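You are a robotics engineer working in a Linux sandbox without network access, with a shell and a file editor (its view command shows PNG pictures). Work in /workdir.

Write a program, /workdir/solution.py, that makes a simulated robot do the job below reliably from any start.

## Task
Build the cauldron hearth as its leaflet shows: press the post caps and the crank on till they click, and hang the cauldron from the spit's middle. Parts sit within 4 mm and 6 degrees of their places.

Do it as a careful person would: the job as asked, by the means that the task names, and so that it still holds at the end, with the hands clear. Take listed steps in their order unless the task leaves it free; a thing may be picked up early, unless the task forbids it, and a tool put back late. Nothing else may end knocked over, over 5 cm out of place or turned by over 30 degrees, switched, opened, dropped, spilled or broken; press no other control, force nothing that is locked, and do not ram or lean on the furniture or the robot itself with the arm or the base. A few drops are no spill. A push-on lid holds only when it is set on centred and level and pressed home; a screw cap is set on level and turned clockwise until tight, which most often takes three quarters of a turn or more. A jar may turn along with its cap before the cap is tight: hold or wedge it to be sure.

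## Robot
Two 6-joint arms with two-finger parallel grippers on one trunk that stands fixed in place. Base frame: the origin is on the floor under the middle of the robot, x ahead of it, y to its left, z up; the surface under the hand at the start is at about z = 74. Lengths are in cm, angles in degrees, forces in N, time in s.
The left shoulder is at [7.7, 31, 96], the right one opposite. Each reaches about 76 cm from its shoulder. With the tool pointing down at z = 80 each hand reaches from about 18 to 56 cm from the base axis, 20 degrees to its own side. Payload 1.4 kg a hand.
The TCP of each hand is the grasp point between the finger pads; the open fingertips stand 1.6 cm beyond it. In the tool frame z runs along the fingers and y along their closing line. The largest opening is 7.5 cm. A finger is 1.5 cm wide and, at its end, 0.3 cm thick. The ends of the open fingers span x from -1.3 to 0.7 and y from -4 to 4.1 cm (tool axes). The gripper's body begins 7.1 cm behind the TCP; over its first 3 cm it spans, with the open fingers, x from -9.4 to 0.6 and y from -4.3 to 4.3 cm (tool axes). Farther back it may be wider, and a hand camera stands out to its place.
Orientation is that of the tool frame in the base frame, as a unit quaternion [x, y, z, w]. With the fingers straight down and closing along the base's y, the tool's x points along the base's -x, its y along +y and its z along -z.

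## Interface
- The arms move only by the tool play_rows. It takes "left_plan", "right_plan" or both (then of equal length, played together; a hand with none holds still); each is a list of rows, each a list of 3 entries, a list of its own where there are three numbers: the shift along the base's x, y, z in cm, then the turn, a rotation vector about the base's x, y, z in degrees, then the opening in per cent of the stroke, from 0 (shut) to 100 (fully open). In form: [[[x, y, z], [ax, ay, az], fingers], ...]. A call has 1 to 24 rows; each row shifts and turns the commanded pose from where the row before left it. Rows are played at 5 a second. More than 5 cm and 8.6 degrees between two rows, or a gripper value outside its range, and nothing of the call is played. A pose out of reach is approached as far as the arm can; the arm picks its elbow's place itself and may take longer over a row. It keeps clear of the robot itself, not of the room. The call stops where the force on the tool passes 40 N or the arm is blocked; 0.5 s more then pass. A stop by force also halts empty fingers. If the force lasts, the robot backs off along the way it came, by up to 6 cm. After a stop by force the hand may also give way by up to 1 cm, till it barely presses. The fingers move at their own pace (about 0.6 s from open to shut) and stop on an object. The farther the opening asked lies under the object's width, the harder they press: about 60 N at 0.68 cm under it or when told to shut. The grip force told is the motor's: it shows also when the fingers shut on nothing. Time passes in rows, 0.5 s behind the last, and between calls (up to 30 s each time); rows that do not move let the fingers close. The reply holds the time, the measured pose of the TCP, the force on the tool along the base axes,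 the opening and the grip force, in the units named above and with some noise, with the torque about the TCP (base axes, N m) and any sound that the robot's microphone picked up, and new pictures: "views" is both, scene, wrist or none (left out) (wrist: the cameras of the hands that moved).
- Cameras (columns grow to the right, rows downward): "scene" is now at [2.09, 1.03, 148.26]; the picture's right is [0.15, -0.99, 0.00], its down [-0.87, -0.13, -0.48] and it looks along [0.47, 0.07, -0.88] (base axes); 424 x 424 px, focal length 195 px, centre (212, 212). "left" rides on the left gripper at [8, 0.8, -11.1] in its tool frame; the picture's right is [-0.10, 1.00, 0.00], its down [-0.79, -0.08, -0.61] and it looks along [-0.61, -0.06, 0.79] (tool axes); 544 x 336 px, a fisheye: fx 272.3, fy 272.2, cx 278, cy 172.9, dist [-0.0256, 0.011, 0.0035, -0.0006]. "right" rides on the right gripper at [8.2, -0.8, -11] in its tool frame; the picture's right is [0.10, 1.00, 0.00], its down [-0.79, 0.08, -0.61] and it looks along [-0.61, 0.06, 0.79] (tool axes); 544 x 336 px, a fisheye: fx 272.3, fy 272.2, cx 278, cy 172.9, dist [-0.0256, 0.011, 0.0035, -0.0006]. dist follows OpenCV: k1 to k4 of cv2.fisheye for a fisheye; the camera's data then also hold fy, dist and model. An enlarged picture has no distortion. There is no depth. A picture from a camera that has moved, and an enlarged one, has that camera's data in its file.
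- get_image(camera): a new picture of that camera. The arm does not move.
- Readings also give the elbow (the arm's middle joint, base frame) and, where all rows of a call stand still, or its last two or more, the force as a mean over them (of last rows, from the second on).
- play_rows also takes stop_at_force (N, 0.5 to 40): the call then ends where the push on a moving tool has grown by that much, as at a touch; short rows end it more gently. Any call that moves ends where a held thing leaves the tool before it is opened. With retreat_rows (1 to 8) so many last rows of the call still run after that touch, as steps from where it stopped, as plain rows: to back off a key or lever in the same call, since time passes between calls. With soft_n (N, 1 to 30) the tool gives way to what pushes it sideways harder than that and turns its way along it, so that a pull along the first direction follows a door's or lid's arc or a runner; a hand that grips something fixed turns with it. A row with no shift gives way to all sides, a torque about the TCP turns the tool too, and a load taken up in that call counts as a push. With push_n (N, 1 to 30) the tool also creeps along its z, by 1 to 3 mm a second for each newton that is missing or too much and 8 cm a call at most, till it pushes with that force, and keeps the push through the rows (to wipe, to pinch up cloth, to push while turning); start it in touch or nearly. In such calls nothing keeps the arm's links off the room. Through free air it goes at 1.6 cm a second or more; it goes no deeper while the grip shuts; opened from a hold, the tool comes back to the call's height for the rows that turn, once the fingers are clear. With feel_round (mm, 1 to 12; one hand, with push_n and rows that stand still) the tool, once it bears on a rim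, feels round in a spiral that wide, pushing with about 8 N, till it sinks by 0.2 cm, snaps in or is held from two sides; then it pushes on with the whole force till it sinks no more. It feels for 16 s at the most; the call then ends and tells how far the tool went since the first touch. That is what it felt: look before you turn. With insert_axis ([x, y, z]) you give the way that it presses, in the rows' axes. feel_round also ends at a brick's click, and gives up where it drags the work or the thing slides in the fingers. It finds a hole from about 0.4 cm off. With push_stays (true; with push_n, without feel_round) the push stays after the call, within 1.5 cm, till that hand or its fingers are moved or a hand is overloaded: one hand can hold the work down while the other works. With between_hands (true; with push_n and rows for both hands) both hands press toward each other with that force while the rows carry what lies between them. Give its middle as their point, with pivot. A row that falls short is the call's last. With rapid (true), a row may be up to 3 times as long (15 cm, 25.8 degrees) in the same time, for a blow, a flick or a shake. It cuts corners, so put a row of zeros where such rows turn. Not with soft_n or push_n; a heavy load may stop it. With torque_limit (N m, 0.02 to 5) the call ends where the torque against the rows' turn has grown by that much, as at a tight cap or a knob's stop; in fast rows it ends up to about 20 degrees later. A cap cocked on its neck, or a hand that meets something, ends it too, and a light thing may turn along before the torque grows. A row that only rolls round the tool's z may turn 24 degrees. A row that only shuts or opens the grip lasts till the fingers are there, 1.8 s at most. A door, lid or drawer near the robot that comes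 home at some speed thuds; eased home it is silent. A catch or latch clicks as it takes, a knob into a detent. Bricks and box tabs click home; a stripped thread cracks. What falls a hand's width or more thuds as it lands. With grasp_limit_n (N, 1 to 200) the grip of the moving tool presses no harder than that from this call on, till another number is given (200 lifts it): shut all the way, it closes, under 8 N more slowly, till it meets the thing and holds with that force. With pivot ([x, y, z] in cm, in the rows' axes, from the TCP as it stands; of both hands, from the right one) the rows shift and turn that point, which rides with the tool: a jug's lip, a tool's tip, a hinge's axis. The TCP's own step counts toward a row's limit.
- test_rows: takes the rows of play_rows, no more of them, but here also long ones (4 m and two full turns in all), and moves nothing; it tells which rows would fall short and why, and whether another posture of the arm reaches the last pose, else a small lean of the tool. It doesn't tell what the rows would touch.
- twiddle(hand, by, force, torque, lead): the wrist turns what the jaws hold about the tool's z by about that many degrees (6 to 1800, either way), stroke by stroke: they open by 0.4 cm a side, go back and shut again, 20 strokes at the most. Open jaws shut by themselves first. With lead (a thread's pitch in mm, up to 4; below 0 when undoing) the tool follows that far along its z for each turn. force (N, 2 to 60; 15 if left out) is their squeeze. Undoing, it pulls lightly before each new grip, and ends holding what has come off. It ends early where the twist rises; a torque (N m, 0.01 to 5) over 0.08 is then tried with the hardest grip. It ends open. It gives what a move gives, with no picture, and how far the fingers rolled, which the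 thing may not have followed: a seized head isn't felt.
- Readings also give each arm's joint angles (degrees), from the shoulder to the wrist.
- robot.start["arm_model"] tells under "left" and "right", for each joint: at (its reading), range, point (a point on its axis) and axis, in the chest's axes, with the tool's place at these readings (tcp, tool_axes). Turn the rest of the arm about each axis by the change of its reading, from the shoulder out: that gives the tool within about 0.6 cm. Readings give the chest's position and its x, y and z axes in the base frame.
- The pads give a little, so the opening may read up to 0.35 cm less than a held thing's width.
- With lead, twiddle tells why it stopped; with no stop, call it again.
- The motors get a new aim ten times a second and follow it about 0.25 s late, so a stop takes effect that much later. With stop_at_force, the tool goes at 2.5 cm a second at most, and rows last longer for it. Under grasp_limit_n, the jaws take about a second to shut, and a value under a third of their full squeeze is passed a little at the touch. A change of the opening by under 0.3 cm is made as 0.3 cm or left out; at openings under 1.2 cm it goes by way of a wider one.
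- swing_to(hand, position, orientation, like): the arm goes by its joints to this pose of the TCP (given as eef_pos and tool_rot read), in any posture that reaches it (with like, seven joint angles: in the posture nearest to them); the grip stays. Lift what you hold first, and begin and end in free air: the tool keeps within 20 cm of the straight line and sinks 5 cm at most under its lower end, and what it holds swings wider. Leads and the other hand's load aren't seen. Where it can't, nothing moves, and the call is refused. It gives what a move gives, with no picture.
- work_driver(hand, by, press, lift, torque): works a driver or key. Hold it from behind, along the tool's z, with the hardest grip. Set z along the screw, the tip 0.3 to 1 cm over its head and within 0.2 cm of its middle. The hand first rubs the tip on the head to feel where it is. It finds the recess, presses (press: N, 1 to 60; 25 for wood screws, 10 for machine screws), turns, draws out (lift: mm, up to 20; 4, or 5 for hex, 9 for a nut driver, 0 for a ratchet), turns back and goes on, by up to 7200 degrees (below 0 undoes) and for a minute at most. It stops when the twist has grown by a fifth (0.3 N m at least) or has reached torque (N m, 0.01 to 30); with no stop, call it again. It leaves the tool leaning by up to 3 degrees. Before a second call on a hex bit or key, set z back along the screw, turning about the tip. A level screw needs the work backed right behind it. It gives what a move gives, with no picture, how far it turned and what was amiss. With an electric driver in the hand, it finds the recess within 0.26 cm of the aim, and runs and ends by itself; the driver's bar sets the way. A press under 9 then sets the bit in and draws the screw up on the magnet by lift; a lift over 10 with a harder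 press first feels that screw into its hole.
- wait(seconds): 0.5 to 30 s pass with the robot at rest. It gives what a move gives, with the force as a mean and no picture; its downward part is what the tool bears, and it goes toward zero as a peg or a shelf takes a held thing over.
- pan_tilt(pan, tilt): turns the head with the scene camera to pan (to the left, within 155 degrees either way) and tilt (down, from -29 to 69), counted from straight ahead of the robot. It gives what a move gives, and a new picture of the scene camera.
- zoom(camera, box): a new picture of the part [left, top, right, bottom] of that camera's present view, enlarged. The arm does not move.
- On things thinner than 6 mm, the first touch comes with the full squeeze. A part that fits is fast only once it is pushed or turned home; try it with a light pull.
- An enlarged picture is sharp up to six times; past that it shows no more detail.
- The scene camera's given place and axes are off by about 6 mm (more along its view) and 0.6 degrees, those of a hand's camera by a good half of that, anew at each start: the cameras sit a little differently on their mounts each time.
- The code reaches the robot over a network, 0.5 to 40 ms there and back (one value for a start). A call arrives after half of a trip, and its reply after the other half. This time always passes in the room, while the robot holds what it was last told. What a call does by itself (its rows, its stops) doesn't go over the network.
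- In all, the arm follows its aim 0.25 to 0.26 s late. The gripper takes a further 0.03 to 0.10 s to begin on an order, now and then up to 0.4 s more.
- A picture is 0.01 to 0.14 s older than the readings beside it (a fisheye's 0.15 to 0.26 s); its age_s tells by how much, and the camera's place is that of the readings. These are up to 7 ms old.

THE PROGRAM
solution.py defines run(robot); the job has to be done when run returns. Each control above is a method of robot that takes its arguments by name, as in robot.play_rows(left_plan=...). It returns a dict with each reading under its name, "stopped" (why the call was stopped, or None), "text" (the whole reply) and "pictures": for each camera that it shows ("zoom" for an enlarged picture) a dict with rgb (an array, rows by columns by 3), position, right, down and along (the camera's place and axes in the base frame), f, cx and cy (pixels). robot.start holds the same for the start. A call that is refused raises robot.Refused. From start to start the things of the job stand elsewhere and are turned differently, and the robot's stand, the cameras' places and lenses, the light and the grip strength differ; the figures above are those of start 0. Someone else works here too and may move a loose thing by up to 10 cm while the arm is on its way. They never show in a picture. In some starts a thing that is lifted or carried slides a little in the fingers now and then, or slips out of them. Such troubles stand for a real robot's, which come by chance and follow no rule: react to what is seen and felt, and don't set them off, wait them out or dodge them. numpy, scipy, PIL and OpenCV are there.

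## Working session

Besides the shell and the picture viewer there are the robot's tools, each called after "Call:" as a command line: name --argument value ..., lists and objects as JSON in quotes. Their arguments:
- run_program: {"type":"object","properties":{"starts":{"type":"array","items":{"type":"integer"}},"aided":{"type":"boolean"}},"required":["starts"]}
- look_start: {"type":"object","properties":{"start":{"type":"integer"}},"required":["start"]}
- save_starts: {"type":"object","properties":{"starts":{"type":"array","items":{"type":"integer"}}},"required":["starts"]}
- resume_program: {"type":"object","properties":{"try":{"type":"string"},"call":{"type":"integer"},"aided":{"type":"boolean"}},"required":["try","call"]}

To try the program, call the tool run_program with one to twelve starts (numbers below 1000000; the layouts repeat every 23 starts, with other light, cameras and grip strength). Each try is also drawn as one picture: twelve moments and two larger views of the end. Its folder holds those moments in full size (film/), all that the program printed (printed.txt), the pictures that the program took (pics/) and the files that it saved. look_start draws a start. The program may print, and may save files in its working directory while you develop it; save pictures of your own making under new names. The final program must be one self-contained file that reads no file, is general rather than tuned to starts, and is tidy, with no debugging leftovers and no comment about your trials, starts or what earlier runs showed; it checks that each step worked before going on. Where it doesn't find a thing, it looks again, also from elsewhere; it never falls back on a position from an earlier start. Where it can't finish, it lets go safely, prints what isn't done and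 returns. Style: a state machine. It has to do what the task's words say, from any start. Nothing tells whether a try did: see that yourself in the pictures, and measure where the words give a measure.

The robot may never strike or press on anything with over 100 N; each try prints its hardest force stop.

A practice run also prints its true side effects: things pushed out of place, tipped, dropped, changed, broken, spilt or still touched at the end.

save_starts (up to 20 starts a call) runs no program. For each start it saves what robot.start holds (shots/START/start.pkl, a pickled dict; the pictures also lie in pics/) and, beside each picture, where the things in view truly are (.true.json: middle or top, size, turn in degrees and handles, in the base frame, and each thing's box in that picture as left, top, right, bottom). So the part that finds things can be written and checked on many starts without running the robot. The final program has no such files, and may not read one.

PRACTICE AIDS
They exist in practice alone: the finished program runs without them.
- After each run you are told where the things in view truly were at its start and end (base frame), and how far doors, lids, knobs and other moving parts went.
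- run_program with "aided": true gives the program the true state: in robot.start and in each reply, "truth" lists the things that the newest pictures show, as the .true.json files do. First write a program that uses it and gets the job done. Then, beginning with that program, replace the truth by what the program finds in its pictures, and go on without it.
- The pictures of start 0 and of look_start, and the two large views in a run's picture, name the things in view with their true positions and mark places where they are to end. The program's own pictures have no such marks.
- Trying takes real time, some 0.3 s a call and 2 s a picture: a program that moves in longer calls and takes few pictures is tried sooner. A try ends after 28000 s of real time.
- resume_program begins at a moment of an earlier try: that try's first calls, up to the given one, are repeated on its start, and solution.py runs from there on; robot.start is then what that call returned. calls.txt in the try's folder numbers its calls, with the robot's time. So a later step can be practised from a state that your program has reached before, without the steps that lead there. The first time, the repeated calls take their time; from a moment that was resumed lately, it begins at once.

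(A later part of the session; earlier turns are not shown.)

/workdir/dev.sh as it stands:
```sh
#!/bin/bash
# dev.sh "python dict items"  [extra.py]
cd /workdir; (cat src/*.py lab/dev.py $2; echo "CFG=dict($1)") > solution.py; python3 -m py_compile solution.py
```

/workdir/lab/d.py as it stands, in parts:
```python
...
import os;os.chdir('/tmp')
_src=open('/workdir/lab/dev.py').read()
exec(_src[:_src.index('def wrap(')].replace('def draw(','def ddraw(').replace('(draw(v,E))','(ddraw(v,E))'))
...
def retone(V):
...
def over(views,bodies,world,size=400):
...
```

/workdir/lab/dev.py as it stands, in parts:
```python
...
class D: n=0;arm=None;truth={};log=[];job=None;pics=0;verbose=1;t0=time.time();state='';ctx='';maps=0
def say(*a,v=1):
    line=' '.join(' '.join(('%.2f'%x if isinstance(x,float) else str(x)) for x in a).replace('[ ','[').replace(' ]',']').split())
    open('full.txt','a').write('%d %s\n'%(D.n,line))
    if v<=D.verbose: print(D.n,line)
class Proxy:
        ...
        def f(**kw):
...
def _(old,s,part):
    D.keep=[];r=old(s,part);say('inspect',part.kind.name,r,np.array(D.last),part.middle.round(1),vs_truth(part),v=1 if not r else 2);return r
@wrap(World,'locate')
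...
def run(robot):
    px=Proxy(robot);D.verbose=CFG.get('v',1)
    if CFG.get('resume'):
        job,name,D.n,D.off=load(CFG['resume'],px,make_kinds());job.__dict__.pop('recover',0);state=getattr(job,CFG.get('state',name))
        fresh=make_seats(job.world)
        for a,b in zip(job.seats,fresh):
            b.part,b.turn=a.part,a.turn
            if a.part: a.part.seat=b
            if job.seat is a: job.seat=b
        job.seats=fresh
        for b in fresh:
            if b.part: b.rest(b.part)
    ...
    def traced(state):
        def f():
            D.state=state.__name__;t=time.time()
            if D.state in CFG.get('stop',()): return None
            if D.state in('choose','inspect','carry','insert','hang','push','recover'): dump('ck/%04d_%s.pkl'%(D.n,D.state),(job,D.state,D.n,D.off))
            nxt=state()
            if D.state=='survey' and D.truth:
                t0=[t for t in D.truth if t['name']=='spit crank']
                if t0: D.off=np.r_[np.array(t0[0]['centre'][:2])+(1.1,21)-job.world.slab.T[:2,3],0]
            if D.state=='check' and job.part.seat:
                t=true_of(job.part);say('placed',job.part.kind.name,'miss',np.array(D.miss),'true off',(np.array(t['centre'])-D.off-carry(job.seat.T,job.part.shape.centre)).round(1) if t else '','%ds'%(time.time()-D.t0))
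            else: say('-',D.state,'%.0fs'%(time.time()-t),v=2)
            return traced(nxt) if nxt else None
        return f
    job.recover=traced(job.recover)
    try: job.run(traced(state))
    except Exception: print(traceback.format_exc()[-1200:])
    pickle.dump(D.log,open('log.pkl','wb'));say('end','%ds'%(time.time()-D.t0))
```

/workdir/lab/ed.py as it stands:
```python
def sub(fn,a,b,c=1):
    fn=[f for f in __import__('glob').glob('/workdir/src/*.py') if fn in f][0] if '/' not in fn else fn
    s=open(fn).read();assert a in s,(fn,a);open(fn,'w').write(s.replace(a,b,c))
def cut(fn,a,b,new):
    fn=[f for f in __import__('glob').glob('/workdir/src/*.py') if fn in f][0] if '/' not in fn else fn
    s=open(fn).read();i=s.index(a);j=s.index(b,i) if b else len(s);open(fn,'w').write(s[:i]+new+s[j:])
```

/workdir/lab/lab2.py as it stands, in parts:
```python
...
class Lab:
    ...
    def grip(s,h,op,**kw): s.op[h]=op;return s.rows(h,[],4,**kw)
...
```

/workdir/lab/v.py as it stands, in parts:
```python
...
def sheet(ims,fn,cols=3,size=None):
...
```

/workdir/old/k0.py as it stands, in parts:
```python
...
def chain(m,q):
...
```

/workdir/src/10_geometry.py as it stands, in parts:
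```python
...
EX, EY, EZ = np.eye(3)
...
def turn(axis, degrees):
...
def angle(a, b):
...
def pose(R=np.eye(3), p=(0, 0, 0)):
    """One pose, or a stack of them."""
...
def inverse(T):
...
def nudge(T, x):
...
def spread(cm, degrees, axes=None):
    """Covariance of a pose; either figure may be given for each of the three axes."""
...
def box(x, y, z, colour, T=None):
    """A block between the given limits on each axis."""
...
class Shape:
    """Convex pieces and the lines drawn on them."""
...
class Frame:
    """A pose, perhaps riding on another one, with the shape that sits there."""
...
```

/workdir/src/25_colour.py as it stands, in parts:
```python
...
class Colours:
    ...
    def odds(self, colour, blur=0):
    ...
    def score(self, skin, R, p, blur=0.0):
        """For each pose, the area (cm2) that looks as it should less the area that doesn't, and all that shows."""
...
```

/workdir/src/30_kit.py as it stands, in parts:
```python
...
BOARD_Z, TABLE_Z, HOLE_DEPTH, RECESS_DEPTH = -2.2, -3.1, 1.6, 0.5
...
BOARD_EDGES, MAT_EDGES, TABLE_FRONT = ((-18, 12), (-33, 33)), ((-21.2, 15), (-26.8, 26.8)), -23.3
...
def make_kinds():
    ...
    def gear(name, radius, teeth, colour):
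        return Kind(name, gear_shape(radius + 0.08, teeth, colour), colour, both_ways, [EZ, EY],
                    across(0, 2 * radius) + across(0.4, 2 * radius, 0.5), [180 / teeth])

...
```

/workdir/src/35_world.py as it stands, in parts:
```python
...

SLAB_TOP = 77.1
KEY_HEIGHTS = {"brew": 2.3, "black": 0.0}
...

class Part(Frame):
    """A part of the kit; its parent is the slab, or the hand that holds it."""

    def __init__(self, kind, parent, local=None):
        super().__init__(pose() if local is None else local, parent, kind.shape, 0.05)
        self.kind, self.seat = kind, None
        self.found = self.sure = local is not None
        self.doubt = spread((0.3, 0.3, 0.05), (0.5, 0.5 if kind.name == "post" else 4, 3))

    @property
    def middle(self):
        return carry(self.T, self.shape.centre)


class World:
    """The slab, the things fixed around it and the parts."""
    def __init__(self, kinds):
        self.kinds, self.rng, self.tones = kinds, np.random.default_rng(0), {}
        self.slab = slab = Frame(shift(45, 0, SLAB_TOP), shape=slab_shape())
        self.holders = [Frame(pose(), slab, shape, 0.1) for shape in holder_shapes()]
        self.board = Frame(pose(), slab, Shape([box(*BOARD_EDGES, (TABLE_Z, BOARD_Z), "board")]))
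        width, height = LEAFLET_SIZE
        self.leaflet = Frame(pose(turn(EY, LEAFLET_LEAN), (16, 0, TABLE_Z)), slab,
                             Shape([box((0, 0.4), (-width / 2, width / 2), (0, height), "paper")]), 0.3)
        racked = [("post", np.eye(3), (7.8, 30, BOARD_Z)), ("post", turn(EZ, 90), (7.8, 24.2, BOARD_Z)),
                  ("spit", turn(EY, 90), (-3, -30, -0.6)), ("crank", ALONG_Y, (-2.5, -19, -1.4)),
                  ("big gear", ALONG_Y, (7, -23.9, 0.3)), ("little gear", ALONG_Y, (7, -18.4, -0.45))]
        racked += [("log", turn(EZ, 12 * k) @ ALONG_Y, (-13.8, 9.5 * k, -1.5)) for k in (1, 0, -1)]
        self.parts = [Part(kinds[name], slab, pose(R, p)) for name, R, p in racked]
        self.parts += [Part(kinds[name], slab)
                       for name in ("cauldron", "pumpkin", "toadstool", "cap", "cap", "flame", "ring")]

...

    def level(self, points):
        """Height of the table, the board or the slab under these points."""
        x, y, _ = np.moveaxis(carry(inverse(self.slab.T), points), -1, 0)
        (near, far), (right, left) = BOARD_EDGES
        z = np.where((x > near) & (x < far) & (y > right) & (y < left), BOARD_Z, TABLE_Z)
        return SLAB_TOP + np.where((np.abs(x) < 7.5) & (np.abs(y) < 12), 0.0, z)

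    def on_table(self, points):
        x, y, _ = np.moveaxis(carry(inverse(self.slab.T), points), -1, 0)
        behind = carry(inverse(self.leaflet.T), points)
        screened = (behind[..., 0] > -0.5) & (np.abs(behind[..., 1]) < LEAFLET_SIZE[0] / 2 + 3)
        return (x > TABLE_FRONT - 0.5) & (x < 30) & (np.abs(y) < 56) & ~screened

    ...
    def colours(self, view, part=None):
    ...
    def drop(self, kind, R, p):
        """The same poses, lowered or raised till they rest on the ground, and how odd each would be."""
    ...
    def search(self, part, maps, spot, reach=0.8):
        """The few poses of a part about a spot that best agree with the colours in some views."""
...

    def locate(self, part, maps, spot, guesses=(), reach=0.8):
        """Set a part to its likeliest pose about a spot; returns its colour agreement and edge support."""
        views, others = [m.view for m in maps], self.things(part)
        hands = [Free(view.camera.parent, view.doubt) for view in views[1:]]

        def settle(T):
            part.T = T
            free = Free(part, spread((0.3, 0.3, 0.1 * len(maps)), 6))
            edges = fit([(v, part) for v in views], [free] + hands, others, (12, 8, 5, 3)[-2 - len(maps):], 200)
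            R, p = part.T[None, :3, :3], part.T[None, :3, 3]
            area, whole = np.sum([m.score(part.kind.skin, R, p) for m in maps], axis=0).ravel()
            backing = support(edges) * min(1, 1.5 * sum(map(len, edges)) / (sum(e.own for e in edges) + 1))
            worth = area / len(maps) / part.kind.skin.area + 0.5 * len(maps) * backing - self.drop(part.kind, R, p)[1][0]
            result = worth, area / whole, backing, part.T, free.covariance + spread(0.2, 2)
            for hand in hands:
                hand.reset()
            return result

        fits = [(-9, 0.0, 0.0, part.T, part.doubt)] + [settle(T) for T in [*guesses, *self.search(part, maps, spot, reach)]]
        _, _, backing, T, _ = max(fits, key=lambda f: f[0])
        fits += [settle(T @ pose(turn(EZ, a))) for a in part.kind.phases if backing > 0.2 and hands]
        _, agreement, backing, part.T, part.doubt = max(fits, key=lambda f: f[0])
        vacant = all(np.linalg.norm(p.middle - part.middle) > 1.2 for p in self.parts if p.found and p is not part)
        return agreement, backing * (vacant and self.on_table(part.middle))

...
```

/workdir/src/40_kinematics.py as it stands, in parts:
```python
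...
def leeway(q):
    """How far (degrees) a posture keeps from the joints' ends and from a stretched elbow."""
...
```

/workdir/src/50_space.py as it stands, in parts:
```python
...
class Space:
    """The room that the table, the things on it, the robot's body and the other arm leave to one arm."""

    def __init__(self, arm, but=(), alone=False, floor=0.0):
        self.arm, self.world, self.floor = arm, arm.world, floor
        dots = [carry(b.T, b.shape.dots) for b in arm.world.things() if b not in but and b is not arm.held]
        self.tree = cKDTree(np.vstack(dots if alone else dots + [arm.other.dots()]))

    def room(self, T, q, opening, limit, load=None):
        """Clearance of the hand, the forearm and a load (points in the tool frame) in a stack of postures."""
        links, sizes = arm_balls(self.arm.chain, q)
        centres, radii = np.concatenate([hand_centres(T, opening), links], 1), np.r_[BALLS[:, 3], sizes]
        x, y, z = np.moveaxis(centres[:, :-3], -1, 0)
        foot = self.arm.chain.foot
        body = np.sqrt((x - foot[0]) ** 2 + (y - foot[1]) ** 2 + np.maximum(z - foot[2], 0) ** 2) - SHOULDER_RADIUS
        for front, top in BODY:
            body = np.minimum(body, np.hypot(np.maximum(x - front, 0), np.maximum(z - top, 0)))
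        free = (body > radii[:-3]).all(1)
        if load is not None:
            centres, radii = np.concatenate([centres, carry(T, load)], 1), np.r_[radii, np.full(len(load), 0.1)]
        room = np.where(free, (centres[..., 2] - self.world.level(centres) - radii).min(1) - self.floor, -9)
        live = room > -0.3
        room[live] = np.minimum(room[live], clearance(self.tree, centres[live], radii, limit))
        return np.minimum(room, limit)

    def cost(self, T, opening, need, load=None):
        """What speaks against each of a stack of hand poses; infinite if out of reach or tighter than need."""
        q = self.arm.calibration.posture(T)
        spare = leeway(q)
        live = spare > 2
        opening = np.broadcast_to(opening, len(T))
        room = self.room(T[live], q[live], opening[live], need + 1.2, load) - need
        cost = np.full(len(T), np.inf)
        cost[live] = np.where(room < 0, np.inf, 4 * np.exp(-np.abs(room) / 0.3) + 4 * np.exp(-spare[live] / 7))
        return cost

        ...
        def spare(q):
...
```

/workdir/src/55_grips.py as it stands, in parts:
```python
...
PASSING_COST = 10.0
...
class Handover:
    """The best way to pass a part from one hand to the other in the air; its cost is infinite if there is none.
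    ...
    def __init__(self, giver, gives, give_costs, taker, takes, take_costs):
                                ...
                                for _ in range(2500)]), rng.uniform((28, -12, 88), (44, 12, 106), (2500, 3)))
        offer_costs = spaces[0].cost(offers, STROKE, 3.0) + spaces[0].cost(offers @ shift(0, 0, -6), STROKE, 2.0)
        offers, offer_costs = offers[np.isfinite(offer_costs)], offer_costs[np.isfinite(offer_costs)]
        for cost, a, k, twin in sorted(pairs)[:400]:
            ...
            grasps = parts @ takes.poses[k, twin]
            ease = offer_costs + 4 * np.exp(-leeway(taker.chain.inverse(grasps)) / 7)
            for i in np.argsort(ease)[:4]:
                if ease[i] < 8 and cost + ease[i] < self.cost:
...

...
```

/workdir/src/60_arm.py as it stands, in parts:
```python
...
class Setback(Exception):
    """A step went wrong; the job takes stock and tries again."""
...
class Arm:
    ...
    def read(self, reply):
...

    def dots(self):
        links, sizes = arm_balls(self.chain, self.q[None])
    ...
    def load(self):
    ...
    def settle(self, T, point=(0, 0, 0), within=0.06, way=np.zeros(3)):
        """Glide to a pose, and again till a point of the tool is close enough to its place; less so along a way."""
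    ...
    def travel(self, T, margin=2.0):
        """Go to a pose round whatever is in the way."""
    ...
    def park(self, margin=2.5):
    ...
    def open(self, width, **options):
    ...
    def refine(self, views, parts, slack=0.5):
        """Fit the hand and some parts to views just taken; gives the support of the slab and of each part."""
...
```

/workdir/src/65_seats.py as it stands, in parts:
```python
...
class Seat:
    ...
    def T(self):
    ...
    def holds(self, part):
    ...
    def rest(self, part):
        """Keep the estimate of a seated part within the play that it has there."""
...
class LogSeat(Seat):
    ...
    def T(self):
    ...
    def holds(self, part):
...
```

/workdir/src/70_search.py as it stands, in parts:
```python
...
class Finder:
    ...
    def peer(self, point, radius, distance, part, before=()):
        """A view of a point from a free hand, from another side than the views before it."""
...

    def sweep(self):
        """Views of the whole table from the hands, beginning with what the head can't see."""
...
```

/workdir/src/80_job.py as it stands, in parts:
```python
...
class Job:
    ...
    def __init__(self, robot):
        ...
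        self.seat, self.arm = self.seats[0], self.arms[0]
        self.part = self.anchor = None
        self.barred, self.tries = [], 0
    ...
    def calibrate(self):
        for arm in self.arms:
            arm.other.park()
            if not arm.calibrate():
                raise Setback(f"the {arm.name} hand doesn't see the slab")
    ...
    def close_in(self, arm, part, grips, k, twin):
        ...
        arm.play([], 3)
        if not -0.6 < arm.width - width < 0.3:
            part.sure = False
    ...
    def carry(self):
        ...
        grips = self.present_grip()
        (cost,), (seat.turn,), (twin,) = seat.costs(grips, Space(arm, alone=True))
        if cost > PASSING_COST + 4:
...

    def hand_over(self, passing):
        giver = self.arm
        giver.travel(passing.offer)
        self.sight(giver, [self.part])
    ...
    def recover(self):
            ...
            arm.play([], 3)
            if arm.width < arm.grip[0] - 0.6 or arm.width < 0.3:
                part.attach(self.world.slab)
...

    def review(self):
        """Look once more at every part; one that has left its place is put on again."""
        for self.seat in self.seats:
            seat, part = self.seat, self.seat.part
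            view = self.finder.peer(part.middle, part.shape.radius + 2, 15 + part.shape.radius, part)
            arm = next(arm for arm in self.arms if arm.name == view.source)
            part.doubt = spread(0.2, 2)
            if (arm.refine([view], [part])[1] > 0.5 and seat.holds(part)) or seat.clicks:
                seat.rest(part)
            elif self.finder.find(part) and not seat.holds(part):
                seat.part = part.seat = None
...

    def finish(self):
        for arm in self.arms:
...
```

View /workdir/runs/027_start3/film.png

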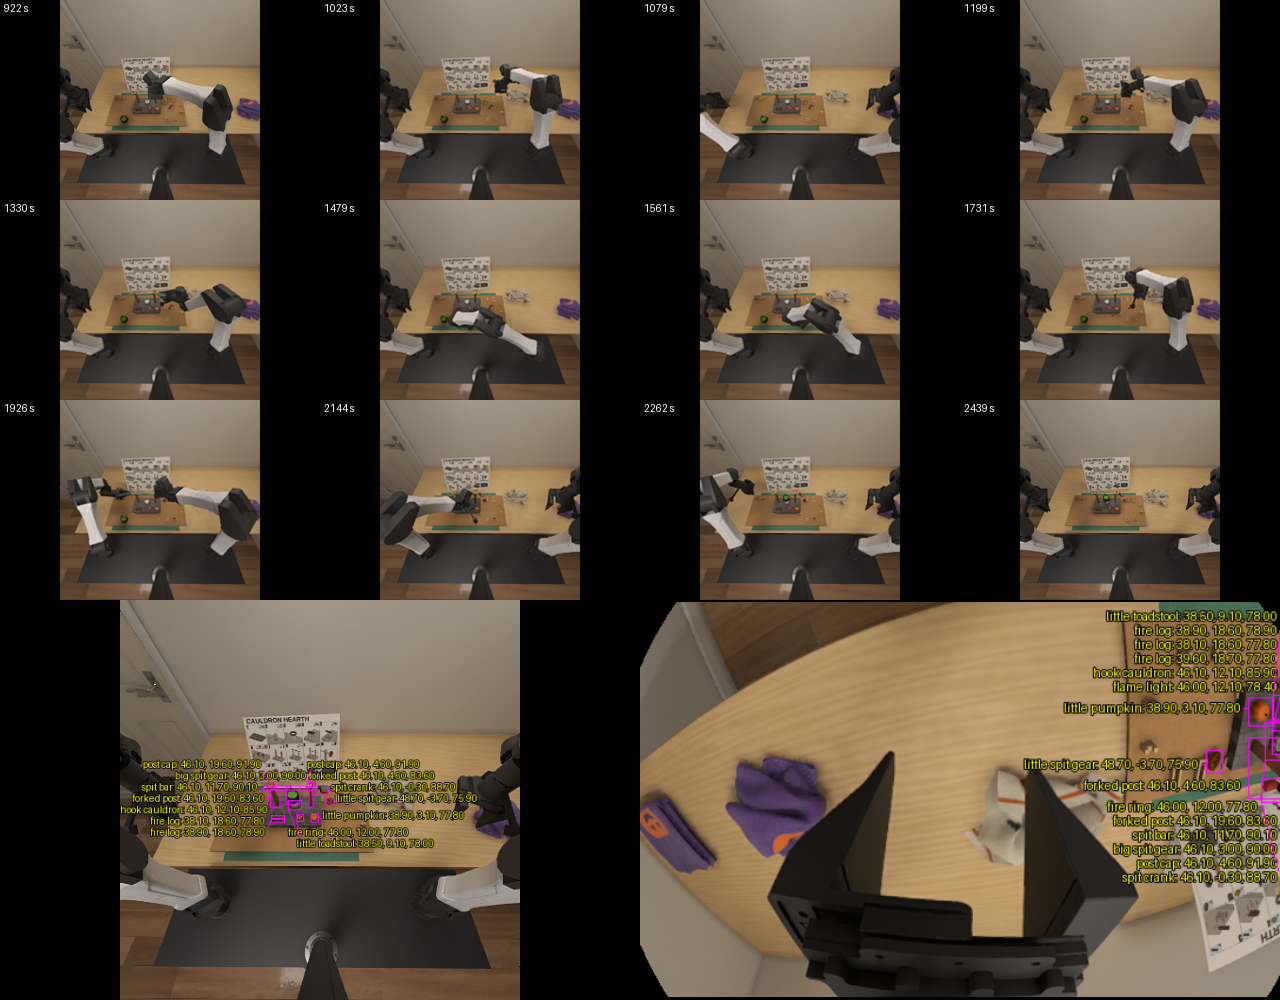

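```bash
cd /workdir
cat > /tmp/e.py <<'E'
exec(open('/workdir/lab/ed.py').read())
# A review
cut('80_job','    def review(self):','    def finish','''    def review(self):
        """Look once more at every part; one that isn't seen in its place has to be put on again."""
        for self.seat in self.seats:
            if not self.finder.confirm(self.seat):
                part, self.seat.part, self.seat.clicked = self.seat.part, None, False
                part.seat, part.sure = None, False
                raise Setback(f"the {part.kind.name} isn't in its place")
        return self.finish

''')
sub('70_search','''    def sweep(self):''','''    def confirm(self, seat):
        """Whether a part is still seen in its seat, from one side or another."""
        part, views = seat.part, []
        seated = part.local
        for _ in range(3):
            views.append(self.peer(part.middle, part.shape.radius + 2, 15 + part.shape.radius, part, views))
            arm = next(arm for arm in self.arms if arm.name == views[-1].source)
            part.doubt = spread(0.2, 2)
            there = arm.refine(views[-1:], [part])[1] > 0.55 and seat.holds(part)
            part.local = seated
            seat.rest(part)
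            if there:
                return True
        return False

    def sweep(self):''')
# B lenient second look
sub('50_space','''    """The room that the table, the things on it, the robot's body and the other arm leave to one arm."""

    def __init__(self, arm, but=(), alone=False, floor=0.0):
        self.arm, self.world, self.floor = arm, arm.world, floor''','''    """The room that the table, the things on it, the robot's body and the other arm leave to one arm.

    A plan keeps a reserve of room and reach, which a lenient space gives up."""

    def __init__(self, arm, but=(), alone=False, floor=0.0, lenient=False):
        self.arm, self.world, self.floor, self.lenient = arm, arm.world, floor, lenient''')
sub('50_space','''        live = spare > 2
        opening = np.broadcast_to(opening, len(T))
        room = self.room(T[live], q[live], opening[live], need + 1.2, load) - need
        cost = np.full(len(T), np.inf)
        cost[live] = np.where(room < 0, np.inf, 4 * np.exp(-np.abs(room) / 0.3) + 4 * np.exp(-spare[live] / 7))
        return cost''','''        least_spare, least_room = (0.5, -0.25) if self.lenient else (4, 0)
        live = spare > least_spare
        opening = np.broadcast_to(opening, len(T))
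        room = self.room(T[live], q[live], opening[live], need + 1.2, load) - need
        cost = np.full(len(T), np.inf)
        cost[live] = 4 * np.exp(-np.maximum(room, 0) / 0.3) + 4 * np.exp(-spare[live] / 7)
        cost[live] += np.where(room < least_room, np.inf, 0)
        return cost''')
sub('50_space','''        live = room > -0.3''','''        live = room > -0.4''')
cut('80_job','        (cost,), (seat.turn,), (twin,) = seat.costs','        arm.other.park()\n        arm.travel(seat.course','''        (cost,), (turned,), (twin,) = seat.costs(grips, Space(arm, alone=True, lenient=True))
        if cost > PASSING_COST + 8:
            takes = self.part.kind.grips
            costs = seat.costs(takes, Space(arm.other, [self.part], alone=True))[0] + takes.drawbacks
            passing = Handover(arm, grips, np.zeros(1), arm.other, takes, costs)
            if passing.cost + PASSING_COST < cost:
                return lambda: self.hand_over(passing)
            if np.isinf(cost):
                self.tries += 2
                raise Setback(f"the {self.part.kind.name} can't be put on as it is held")
        seat.turn = turned
''')
# D widths
sub('80_job','''        if not -0.6 < arm.width - width < 0.3:''','''        if arm.is_empty() or arm.width > width + 0.3:''')
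sub('80_job','''            if arm.width < arm.grip[0] - 0.6 or arm.width < 0.3:''','''            if arm.is_empty():''')
sub('60_arm','''    def dots(self):''','''    def is_empty(self):
        """Whether the fingers have shut farther than what they were to grip would let them."""
        return self.width < max(self.grip[0] - 0.6, 0.15)

    def dots(self):''')
# E keep standing parts upright when passing
sub('55_grips','''            ease = offer_costs + 4 * np.exp(-leeway(taker.chain.inverse(grasps)) / 7)''','''            ease = offer_costs + 4 * np.exp(-leeway(taker.chain.inverse(grasps)) / 7)
            ease += 2 * (1 - parts[:, 2, 2]) * takes.kind.stands''')
# F height map
cut('35_world','    def level(self, points):','    def on_table','''    def level(self, points):
        """Height of the table, the board, the slab or a holder under these points."""
        cells = (carry(inverse(self.slab.T), points)[..., :2] / RELIEF_CELL + len(self.relief) / 2).astype(int)
        cells = np.clip(cells, 0, len(self.relief) - 1)
        return SLAB_TOP + self.relief[cells[..., 0], cells[..., 1]]

''')
sub('35_world','''        self.board = Frame(pose(), slab, Shape([box(*BOARD_EDGES, (TABLE_Z, BOARD_Z), "board")]))
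''','''        self.relief = relief([box(*BOARD_EDGES, (TABLE_Z, BOARD_Z), "board"), slab.shape.solids[0]]
                             + [holder.shape.solids[0] for holder in self.holders])
''')
sub('35_world','''class Part(Frame):''','''def relief(blocks):
    """A map of heights round the slab, with some upright blocks on the table."""
    steps = np.arange(-36 + RELIEF_CELL / 2, 36, RELIEF_CELL)
    heights = np.full((len(steps), len(steps)), TABLE_Z)
    for block in blocks:
        low, high = block.points.min(0), block.points.max(0)
        inside = np.ix_(*[(steps > low[k]) & (steps < high[k]) for k in (0, 1)])
        heights[inside] = np.maximum(heights[inside], high[2])
    return heights


class Part(Frame):''')
sub('35_world','SLAB_TOP = 77.1','SLAB_TOP, RELIEF_CELL = 77.1, 0.1')
E
python3 /tmp/e.py; grep -n "\.board\|MAT_EDGES" src/*; ls runs/027_start3/loc
cat > /tmp/a.py <<'E'
exec(open('/workdir/lab/d.py').read())
W,part,V,spot,t,off=load('/workdir/runs/027_start3/loc/1220.pkl',None,K);retone(V)
W.relief=World(K).relief
for i in range(3):
    t0=time.time();r=W.locate(part,[W.colours(v,part) for v in V],spot);print(np.array(r),part.middle+off-t['centre'],angle(part.T[:3,2],EZ),t['tilt'],time.time()-t0)
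sheet(over(V,[part],W),'/tmp/o.png',2)
E
python3 /tmp/a.py
```

```text
src/30_kit.py:9:BOARD_EDGES, MAT_EDGES, TABLE_FRONT = ((-18, 12), (-33, 33)), ((-21.2, 15), (-26.8, 26.8)), -23.3
1106.pkl
1209.pkl
1220.pkl
1260.pkl
1264.pkl
1284.pkl
[0.55 0.3 ] [-0.18 -0.15  0.19] 21.39855431600332 161 0.7171468734741211
[0.7  0.33] [ 0.03  0.03 -0.07] 23.255529659733053 161 0.6158022880554199
[0.53 0.51] [-0.06  0.05 -0.13] 16.69745026683784 161 0.6788434982299805
```

View /tmp/o.png

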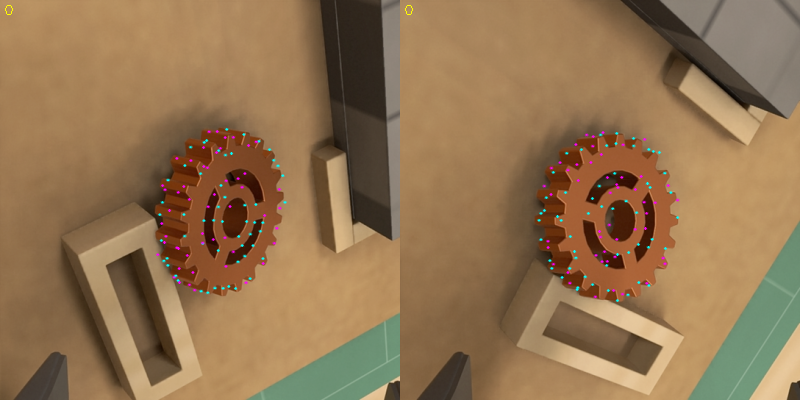

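```bash
cd /workdir; cat > /tmp/e.py <<'E'
exec(open('/workdir/lab/ed.py').read())
sub('30_kit','[180 / teeth])','np.arange(1, 4) * 90 / teeth)')
sub('30_kit','''BOARD_EDGES, MAT_EDGES, TABLE_FRONT = ((-18, 12), (-33, 33)), ((-21.2, 15), (-26.8, 26.8)), -23.3''','''BOARD_EDGES, TABLE_FRONT = ((-18, 12), (-33, 33)), -23.3''')
sub('35_world','''        _, _, backing, T, _ = max(fits, key=lambda f: f[0])
        fits += [settle(T @ pose(turn(EZ, a))) for a in part.kind.phases if backing > 0.2 and hands]
''','''        for _ in range(2 if hands else 0):
            _, _, backing, T, _ = max(fits, key=lambda f: f[0])
            fits += [settle(T @ pose(turn(EZ, a))) for a in (0, *part.kind.phases) if 0.2 < backing < 0.8]
''')
E
python3 /tmp/e.py; sed -i 's/range(3)/range(6)/' /tmp/a.py; python3 /tmp/a.py
```

```text
[0.55 0.3 ] [-0.18 -0.15  0.19] 21.39855431600332 161 0.9898011684417725
[0.7  0.35] [ 0.05  0.08 -0.13] 22.863353826828984 161 0.9369189739227295
[0.56 0.89] [-0.11  0.04 -0.09] 19.20866865165963 161 1.0062565803527832
[0.54 0.38] [-0.15 -0.02 -0.31] 6.167487623009277 161 0.9508776664733887
[0.55 0.35] [ 0.24  0.1  -0.6 ] 7.169040243570196 161 0.8091614246368408
[0.49 0.35] [-0.14 -0.05 -0.42] 2.213959017728527 161 0.8129792213439941
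```

```bash
cd /workdir; cat > /tmp/e.py <<'E'
exec(open('/workdir/lab/ed.py').read())
cut('35_world','        for _ in range(2 if hands else 0):','        _, agreement, backing, part.T','''        _, _, backing, T, _ = max(fits, key=lambda f: f[0])
        if hands and backing > 0.2:
            fits += [settle(T @ pose(turn(EZ, a))) for a in part.kind.phases]
            while len(fits) < 70 and (best := max(fits, key=lambda f: f[0]))[2] < 0.65:
                fits.append(settle(nudge(best[3], self.rng.normal(0, (0.12, 0.12, 0.2, 0.15, 0.15, 0.15)))))
''')
E
python3 /tmp/e.py; sed -i 's/range(6)/range(10)/' /tmp/a.py; python3 /tmp/a.py; python3 -V
```

```text
[0.49 0.37] [-0.35 -0.15  0.29] 14.16089303404721 161 3.8633334636688232
[0.49 0.65] [-0.14  0.04 -0.05] 17.79075672608798 161 1.7507438659667969
[0.54 0.35] [ 0.31  0.12 -0.64] 2.801311746758925 161 3.6500542163848877
[0.48 0.58] [-0.05 -0.12 -0.31] 19.23915225273592 161 3.829462766647339
[0.58 0.38] [ 0.1  -0.07 -0.37] 13.271176785223233 161 3.767662763595581
[0.57 0.89] [-0.12  0.04 -0.08] 19.272706477677517 161 2.150371551513672
[0.53 0.4 ] [ 0.35  0.06 -0.7 ] 7.436406815377087 161 3.6981329917907715
[0.53 0.39] [ 0.37  0.12 -0.73] 6.067890415465819 161 3.774609327316284
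[0.61 0.89] [-0.12  0.04 -0.08] 19.384194237868673 161 0.6379454135894775
[0.5  0.88] [-0.12  0.04 -0.09] 19.15763064497308 161 1.5179286003112793
Python 3.13.15
```

```bash
cd /workdir; cat > /tmp/a.py <<'E'
exec(open('/workdir/lab/d.py').read())
W,part,V,spot,t,off=load('/workdir/runs/027_start3/loc/1220.pkl',None,K);retone(V)
W.relief=World(K).relief;M=[W.colours(v,part) for v in V];kind=part.kind
def show(T):
    R,p=T[None,:3,:3],T[None,:3,3];pp,odd=W.drop(kind,R,p)
    return 'area %s odd %.2f lift %.2f tilt %.0f'%(np.array([m.score(kind.skin,R,p)[0][0] for m in M])/kind.skin.area,odd[0],p[0,2]-pp[0,2],angle(T[:3,2],EZ)),(carry(T,kind.shape.centre)+off-t['centre'])
for i in range(9):
    r=W.locate(part,M,spot)
    if r[1]>.8: print('TRUE',show(part.T));break
for i in range(3):
    for T in W.search(part,M,spot): print(i,show(T))
im=[(np.clip(m.odds('copper')*127+128,0,255)).astype(np.uint8) for m in M];sheet([np.dstack([i]*3) for i in im],'/tmp/o.png',2)
E
python3 /tmp/a.py
```

```text
TRUE ('area [0.62 0.77] odd 0.12 lift -0.02 tilt 19', array([-0.12,  0.04, -0.08]))
0 ('area [0.65 0.84] odd 0.00 lift 0.00 tilt 0', array([ 0.19, -0.01, -0.61]))
0 ('area [0.52 0.86] odd 0.01 lift 0.15 tilt 2', array([ 0.32,  0.24, -0.42]))
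1 ('area [0.79 0.85] odd 0.02 lift 0.02 tilt 15', array([ 0.13, -0.07, -0.17]))
1 ('area [0.75 0.78] odd 0.01 lift 0.01 tilt 1', array([ 0.14,  0.01, -0.58]))
1 ('area [0.49 0.85] odd 0.00 lift 0.00 tilt 0', array([ 0.42,  0.24, -0.61]))
2 ('area [0.67 0.85] odd 0.00 lift 0.06 tilt 0', array([ 0.09,  0.03, -0.55]))
2 ('area [0.64 0.78] odd 0.00 lift 0.00 tilt 0', array([ 0.39,  0.25, -0.61]))
```

```bash
cd /workdir; cat > /tmp/e.py <<'E'
exec(open('/workdir/lab/ed.py').read())
cut('35_world','        _, _, backing, T, _ = max(fits, key=lambda f: f[0])\n        if hands','        _, agreement, backing, part.T','''        _, _, backing, T, _ = max(fits, key=lambda f: f[0])
        if hands and backing > 0.2:
            fits += [settle(T @ pose(turn(EZ, a))) for a in part.kind.phases]
            for leaning in self.leanings(part.kind, T, maps):
                _, _, backing, best, _ = max(fits, key=lambda f: f[0])
                if backing < 0.62:
                    fits += [settle(leaning), settle(nudge(best, self.rng.normal(0, 0.08, 6)))]
''')
sub('35_world','''    def locate(self''','''    def leanings(self, kind, T, maps):
        """Poses about T, tilted this way and that, which agree with the colours in some views."""
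        R = Rotation.from_rotvec(self.rng.normal(0, 0.25, (600, 3))).as_matrix() @ T[:3, :3]
        middles = carry(T, kind.shape.centre) + self.rng.normal(0, 0.25, (len(R), 3))
        p = self.drop(kind, R, middles - R @ kind.shape.centre)[0]
        return pose(R, p)[np.argsort(-sum(m.score(kind.skin, R, p)[0] for m in maps))[:50]]

    def locate(self''')
E
python3 /tmp/e.py;  cat > /tmp/a.py <<'E'
exec(open('/workdir/lab/d.py').read())
W,part,V,spot,t,off=load('/workdir/runs/027_start3/loc/1220.pkl',None,K);retone(V)
W.relief=World(K).relief
for i in range(10):
    t0=time.time();r=W.locate(part,[W.colours(v,part) for v in V],spot);print(np.array(r),part.middle+off-t['centre'],round(angle(part.T[:3,2],EZ)),t['tilt'],round(time.time()-t0))
E
python3 /tmp/a.py
```

```text
[0.5  0.89] [-0.12  0.04 -0.08] 19 161 3
[0.5 0.9] [-0.12  0.04 -0.09] 19 161 1
[0.57 0.9 ] [-0.11  0.04 -0.09] 19 161 1
[0.45 0.88] [-0.12  0.04 -0.08] 19 161 2
[0.56 0.9 ] [-0.12  0.04 -0.09] 19 161 1
[0.45 0.88] [-0.12  0.04 -0.08] 19 161 1
[0.56 0.68] [ 0.05  0.12 -0.33] 18 161 1
[0.57 0.88] [-0.12  0.04 -0.09] 19 161 1
[0.49 0.73] [-0.13  0.01 -0.04] 20 161 1
[0.49 0.91] [-0.11  0.04 -0.09] 19 161 2
```

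```bash
cd /workdir; cat > /tmp/e.py <<'E'
exec(open('/workdir/lab/ed.py').read())
sub('80_job','''            passing = Handover(arm, grips, np.zeros(1), arm.other, takes, costs)
            if passing.cost + PASSING_COST < cost:
                return lambda: self.hand_over(passing)''','''            self.passing = Handover(arm, grips, np.zeros(1), arm.other, takes, costs)
            if self.passing.cost + PASSING_COST < cost:
                return self.hand_over''')
sub('80_job','''    def hand_over(self, passing):
        giver = self.arm
''','''    def hand_over(self):
        giver, passing = self.arm, self.passing
''')
sub('80_job','self.part = self.anchor = None','self.part = self.anchor = self.passing = None')
d='/workdir/lab/dev.py'
sub(d,'''    if v<=D.verbose: print(D.n,line)''','''    if v<=D.verbose: __import__('builtins').print(D.n,line)
def print(*a): say(*a,v=0)''')
sub(d,"'%ds'%(time.time()-D.t0))\n            else","'%ds'%(time.time()-D.t0),v=2)\n            else")
sub(d,"v=1 if not r else 2","v=2")
sub(d,"    try: job.run(traced(state))","    job.report=traced(job.report)\n    try: job.run(traced(state))")
sub(d,"job.__dict__.pop('recover',0);","job.__dict__.pop('recover',0);job.__dict__.pop('report',0);")
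E
python3 /tmp/e.py; tail -3 runs/027_start3/printed.txt | cut -c1-200; ./dev.sh "v=1"
```

```text
the hearth is built
1330 - report 0s
1330 end 670s
```

Call:
run_program --starts '[27,28,32,23]' --aided true

```text
start 27: the program ran to its end; ended at 877 s after 393 calls; force stops 5, the hardest at 50 N; side effects: none; picture: runs/028_start27/film.png
truly, at the start (base frame, cm): flame light middle [29.6, 27.9, 76.8], turned 130.0 degrees; fire ring middle [52.8, 45.9, 74.7], turned 58.0 degrees; forked post middle [51.1, 37.0, 83.0], turned -90.0 degrees; forked post middle [51.1, 31.2, 83.0], turned 0.0 degrees; spit bar middle [39.8, -23.0, 76.5], turned -90.0 degrees; big spit gear middle [50.3, -16.9, 77.4], turned 180.0 degrees; little spit gear middle [50.3, -11.4, 76.6], turned 180.0 degrees; hook cauldron middle [44.4, 27.7, 79.9], turned 103.0 degrees; fire log middle [29.5, 16.5, 75.6], turned 177.0 degrees; fire log middle [29.5, 7.0, 75.6], turned 177.0 degrees; fire log middle [29.5, -2.5, 75.6], turned 176.0 degrees; little pumpkin middle [26.3, -17.0, 77.2], turned 176.0 degrees; little toadstool middle [33.9, -16.7, 77.4], turned -113.0 degrees; post cap middle [37.5, 50.7, 75.1], turned 175.0 degrees; post cap middle [35.6, 23.4, 76.0], turned 20.0 degrees; spit crank middle [42.2, -14.0, 75.7], turned 0.0 degrees
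truly, at the end (base frame, cm): flame light middle [50.6, 5.6, 78.4], turned 173.0 degrees; fire ring middle [50.6, 5.5, 77.8], turned -6.0 degrees; forked post middle [58.9, 34.9, 83.0], turned -96.0 degrees; forked post middle [58.9, 29.1, 83.0], turned -6.0 degrees; spit bar middle [41.1, -23.5, 76.5], turned -96.0 degrees; big spit gear middle [52.3, -18.6, 77.5], turned 174.0 degrees; little spit gear middle [53.0, -13.1, 76.7], turned 174.0 degrees; hook cauldron middle [52.5, 19.2, 77.6], turned 26.0 degrees; fire log middle [34.6, 16.8, 75.6], turned 8.0 degrees; fire log middle [33.9, 7.4, 75.6], turned -6.0 degrees; fire log middle [33.2, -2.1, 75.6], turned 160.0 degrees; little pumpkin middle [28.4, -16.1, 77.2], turned 170.0 degrees; little toadstool middle [38.1, -15.5, 76.0], turned -83.0 degrees; post cap middle [37.5, 50.7, 75.1], turned 175.0 degrees; post cap middle [41.9, 23.1, 76.0], turned 14.0 degrees; spit crank middle [44.5, -14.8, 75.7], turned -6.0 degrees
152 setback: the ring doesn't sit right
152 setback: no grip suits the ring
306 setback: the ring isn't to be found
373 setback: stopped in row 10 (left hand): the force on the tool passed its limit at 50 N (the readings are from after the stop); the commanded pose is now the measured one
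374 setback: stopped in row 10 (left hand): the force on the tool passed its limit at 44 N (the readings are from after the stop); the commanded pose is now the measured one
387 setback: no way leads there
389 setback: no way leads there
389 setback: no way leads there
389 setback: no way leads there
391 setback: stopped in row 18 (left hand): the force on the tool passed its limit at 40 N (the readings are from after the stop); the commanded pose is now the measured one
392 setback: stopped in row 5 (left hand): the force on the tool passed its limit at 48 N (the readings are from after the stop); the commanded pose is now the measured one
393 setback: stopped in row 6 (left hand): the force on the tool passed its limit at 47 N (the readings are from after the stop); the commanded pose is now the measured one
393 not done: ring, log, log, log, toadstool, pumpkin, post, post, spit, cap, cap, big gear, little gear, crank, cauldron
393 end 626s

start 28: the program ran to its end; ended at 1578 s after 915 calls; force stops 0; side effects: none; picture: runs/028_start28/film.png
truly, at the start (base frame, cm): flame light middle [26.1, 23.4, 76.8], turned 44.0 degrees; fire ring middle [42.5, 35.3, 74.7], turned 5.0 degrees; forked post middle [51.1, 27.0, 83.0], turned -90.0 degrees; forked post middle [51.1, 21.2, 83.0], turned 0.0 degrees; spit bar middle [39.8, -33.0, 76.5], turned -90.0 degrees; big spit gear middle [50.3, -26.9, 77.4], turned 180.0 degrees; little spit gear middle [50.3, -21.4, 76.6], turned 180.0 degrees; hook cauldron middle [47.5, 14.0, 79.9], turned -166.0 degrees; fire log middle [29.5, 6.5, 75.6], turned 177.0 degrees; fire log middle [29.5, -3.0, 75.6], turned 177.0 degrees; fire log middle [29.5, -12.5, 75.6], turned 176.0 degrees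; little pumpkin middle [25.4, -23.6, 77.2], turned -148.0 degrees; little toadstool middle [32.7, -19.7, 77.4], turned -157.0 degrees; post cap middle [49.4, 36.6, 75.1], turned -77.0 degrees; post cap middle [35.7, 13.4, 76.0], turned 115.0 degrees; spit crank middle [42.2, -24.0, 75.7], turned 0.0 degrees
truly, at the end (base frame, cm): flame light middle [46.1, -3.0, 78.4], turned -60.0 degrees; fire ring middle [46.1, -3.0, 77.8], turned 30.0 degrees; forked post middle [46.1, -10.5, 83.6], turned -90.0 degrees; forked post middle [46.1, 4.5, 83.6], turned -91.0 degrees; spit bar middle [46.1, -3.3, 90.1], turned 0.0 degrees; big spit gear middle [46.1, -12.0, 90.0], turned 180.0 degrees; little spit gear middle [46.0, -12.8, 90.0], turned 180.0 degrees; hook cauldron middle [46.1, -3.0, 85.9], turned -91.0 degrees; fire log middle [39.6, 3.4, 77.8], turned 32.0 degrees; fire log middle [38.2, 3.5, 77.8], turned 6.0 degrees; fire log middle [38.9, 3.5, 78.9], turned 79.0 degrees; little pumpkin middle [38.9, -11.9, 77.8], turned 128.0 degrees; little toadstool middle [38.5, -5.9, 78.0], turned -92.0 degrees; post cap middle [46.1, -10.5, 91.9], turned -89.0 degrees; post cap middle [46.1, 4.5, 91.9], turned 89.0 degrees; spit crank middle [46.0, -15.4, 88.7], turned 177.0 degrees
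121 setback: the flame doesn't sit right
139 setback: the flame doesn't sit right
157 setback: the flame doesn't sit right
255 setback: the log isn't where it was
326 setback: the log doesn't sit right
344 setback: the log doesn't sit right
915 the hearth is built
915 end 1015s

start 32: the program ran to its end; ended at 1141 s after 695 calls; force stops 0; side effects: none; picture: runs/028_start32/film.png
truly, at the start (base frame, cm): flame light middle [47.2, 33.2, 76.8], turned 78.0 degrees; fire ring middle [62.2, 45.6, 74.7], turned 112.0 degrees; forked post middle [56.1, 37.0, 83.0], turned -90.0 degrees; forked post middle [56.1, 31.2, 83.0], turned 0.0 degrees; spit bar middle [44.8, -23.0, 76.5], turned -90.0 degrees; big spit gear middle [55.3, -16.9, 77.4], turned 180.0 degrees; little spit gear middle [55.3, -11.4, 76.6], turned 180.0 degrees; hook cauldron middle [48.7, 24.6, 79.9], turned 124.0 degrees; fire log middle [34.5, 16.5, 75.6], turned 177.0 degrees; fire log middle [34.5, 7.0, 75.6], turned 177.0 degrees; fire log middle [34.5, -2.5, 75.6], turned 177.0 degrees; little pumpkin middle [31.9, -10.5, 77.2], turned -113.0 degrees; little toadstool middle [32.6, -16.4, 77.4], turned 162.0 degrees; post cap middle [30.9, 36.9, 76.0], turned 126.0 degrees; post cap middle [38.6, 22.7, 76.0], turned 89.0 degrees; spit crank middle [47.2, -14.0, 75.7], turned 0.0 degrees
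truly, at the end (base frame, cm): flame light middle [51.0, 7.0, 78.4], turned 76.0 degrees; fire ring middle [51.0, 7.0, 77.8], turned 59.0 degrees; forked post middle [51.1, -0.5, 83.6], turned -90.0 degrees; forked post middle [51.0, 14.5, 83.6], turned -90.0 degrees; spit bar middle [51.0, 6.4, 90.1], turned 1.0 degrees; big spit gear middle [51.2, -2.4, 90.0], turned -180.0 degrees; little spit gear middle [51.2, -3.2, 90.0], turned -180.0 degrees; hook cauldron middle [48.7, 24.6, 79.9], turned 124.0 degrees; fire log middle [44.6, 13.5, 77.8], turned 44.0 degrees; fire log middle [43.1, 13.3, 77.8], turned 26.0 degrees; fire log middle [43.9, 13.3, 78.9], turned 84.0 degrees; little pumpkin middle [43.9, -2.0, 77.8], turned -112.0 degrees; little toadstool middle [43.5, 4.0, 78.0], turned -162.0 degrees; post cap middle [51.1, -0.6, 91.9], turned 90.0 degrees; post cap middle [51.0, 14.5, 91.9], turned 90.0 degrees; spit crank middle [52.6, -5.7, 90.0], turned 1.0 degrees
116 setback: the flame doesn't sit right
132 setback: the flame doesn't sit right
571 setback: the fingers missed the little gear
661 setback: stopped in row 5 (right hand): the arm was blocked; the commanded pose is now the measured one
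680 setback: the fingers missed the spit
689 setback: the crank doesn't sit right
690 setback: the crank doesn't sit right
691 setback: the crank doesn't sit right
692 setback: the crank doesn't sit right
693 setback: the crank doesn't sit right
694 setback: the crank doesn't sit right
695 not done: crank, cauldron
695 end 779s

start 23: the program ran to its end; ended at 2065 s after 1117 calls; force stops 0; side effects: none; picture: runs/028_start23/film.png
truly, at the start (base frame, cm): flame light middle [38.9, 18.5, 76.8], turned 100.0 degrees; fire ring middle [55.4, 43.7, 74.7], turned 94.0 degrees; forked post middle [56.1, 32.0, 83.0], turned -90.0 degrees; forked post middle [56.1, 26.2, 83.0], turned 0.0 degrees; spit bar middle [44.8, -28.0, 76.5], turned -90.0 degrees; big spit gear middle [55.3, -21.9, 77.4], turned 180.0 degrees; little spit gear middle [55.3, -16.4, 76.6], turned 180.0 degrees; hook cauldron middle [49.8, 20.9, 79.9], turned -131.0 degrees; fire log middle [34.5, 11.5, 75.6], turned 177.0 degrees; fire log middle [34.5, 2.0, 75.6], turned 177.0 degrees; fire log middle [34.5, -7.5, 75.6], turned 177.0 degrees; little pumpkin middle [34.0, -21.5, 77.2], turned -6.0 degrees; little toadstool middle [61.8, -28.7, 75.4], turned -86.0 degrees; post cap middle [32.5, 34.4, 76.0], turned -19.0 degrees; post cap middle [61.1, 27.2, 75.8], turned 142.0 degrees; spit crank middle [47.2, -19.0, 75.7], turned 0.0 degrees
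truly, at the end (base frame, cm): flame light middle [51.0, 2.0, 78.4], turned 118.0 degrees; fire ring middle [51.0, 2.0, 77.8], turned 45.0 degrees; forked post middle [51.1, -5.5, 83.6], turned -91.0 degrees; forked post middle [51.1, 9.5, 83.6], turned -90.0 degrees; spit bar middle [51.1, 1.6, 90.1], turned 180.0 degrees; big spit gear middle [51.0, -7.1, 90.0], turned 180.0 degrees; little spit gear middle [51.0, -7.9, 90.0], turned 180.0 degrees; hook cauldron middle [51.1, 1.9, 85.9], turned -91.0 degrees; fire log middle [44.6, 8.1, 77.8], turned 25.0 degrees; fire log middle [43.2, 8.3, 77.8], turned 43.0 degrees; fire log middle [43.9, 8.6, 78.9], turned 0.0 degrees; little pumpkin middle [43.9, -7.0, 77.8], turned 64.0 degrees; little toadstool middle [43.5, -1.0, 78.0], turned -105.0 degrees; post cap middle [51.1, -5.5, 91.9], turned -90.0 degrees; post cap middle [51.1, 9.5, 91.9], turned 88.0 degrees; spit crank middle [51.0, -10.4, 88.7], turned 177.0 degrees
226 setback: the log doesn't sit right
229 setback: the log isn't where it was
250 setback: the log doesn't sit right
673 setback: the fingers missed the little gear
683 setback: a pose is out of reach
862 setback: the log isn't in its place
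909 setback: no grip suits the log
1075 setback: the log isn't to be found
1096 setback: no grip suits the log
1101 setback: no grip suits the log
1106 setback: no grip suits the log
1111 setback: no grip suits the log
1116 setback: no grip suits the log
1117 not done: log
1117 end 1383s
```

```bash
cd /workdir
sed -n '/^1[23][0-9] /p;/^1[45][0-9] /p' runs/028_start27/full.txt | grep -v guess | cut -c1-160 | tail -42
```

```text
123 see ring [0. 0.87] h 0.00 p 0.00 0.1 e [0.1 0.33 0.07] tilt 0.5/0 ray 0.7%
125 see ring [0. 0.87] h 0.02 p 0.02 0.1 e [0.11 0.33 0.06] tilt 0.6/0 ray 0.9%
130 - pick 18s
131 see ring [0. 0.84] h 0.00 p 0.05 0.5 e [0.16 0.45 0.06] tilt 0.4/0 ray 1.6%
133 - carry 10s
135 see ring [0.87 0.75] h 0.16 p 0.04 0.2 e [0.06 0.01 -0.04] tilt 0.3/0 ray 0.4%
136 at [0.28 -0.19 2.9] [-0.1 -0.3 -0.] F [-0.4 0.5 0.1] w 5.74
138 see ring [0.89 0.78] h 0.05 p 0.05 0.2 e [0.07 -0.03 0.01] tilt 0.2/0 ray 0.4%
139 at [0.09 -0.07 2.23] [0.1 -0.1 0.] F [0.5 0. -0.] w 5.74
140 at [0.03 -0.08 2.14] [0. -0.1 -0.] F [-0.4 0.2 -0.5] w 5.74
141 at [0.04 -0.01 2.14] [0. -0.1 -0.] F [1.5 -0.8 -0.6] w 5.74
142 see ring [0.91 0.78] h 0.08 p 0.03 0.0 e [0. 0.03 0.03] tilt 0.1/0 ray -0.2%
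143 at [0.03 0.04 2.03] [-0.2 -0. -0.] F [0.8 -0.7 -0.2] w 5.74
144 at [-0.09 0.09 0.68] [0.1 0.4 0.] F [-0.9 0.4 -0.1] w 5.74
144 - insert 8s
145 at [-0.11 0.06 -0.03] [0.2 0.3 0.] F [-0.7 0.4 0.9] w 5.74
146 at [-0.08 0.02 -0.02] [0.2 0.2 0.] F [0.2 -0.2 -0.4] w 5.74
147 see ring [0.19 0.71] h 0.38 p 0.03 0.2 e [-0.22 0.13 -0.31] tilt 0.6/0 ray -0.1%
148 at [-0.19 0.05 -0.31] [0.4 0.7 0.] F [-0.9 1. 2.6] w 5.74
148 - push 4s
149 at [-0.17 -0.05 -0.23] [0.5 0.5 0.] F [-0.6 0.9 -0.4] w 5.74
151 - release 2s
152 see ring [0.17 0.75] h 0.32 p 0.36 0.5 e [-0.5 0.07 -0.59] tilt 1.1/0 ray 0.5%
152 miss [-0.57 0.41 1.07]
152 setback: the ring doesn't sit right
152 - recover 0s
152 - choose 0s
152 setback: no grip suits the ring
152 - recover 0s
156 inspect ring False [0.25 0. ] [46.9 6.9 77.7] e [0.01 -0.11 -0.05] tilt 0.4/0 ray 0.6%
```

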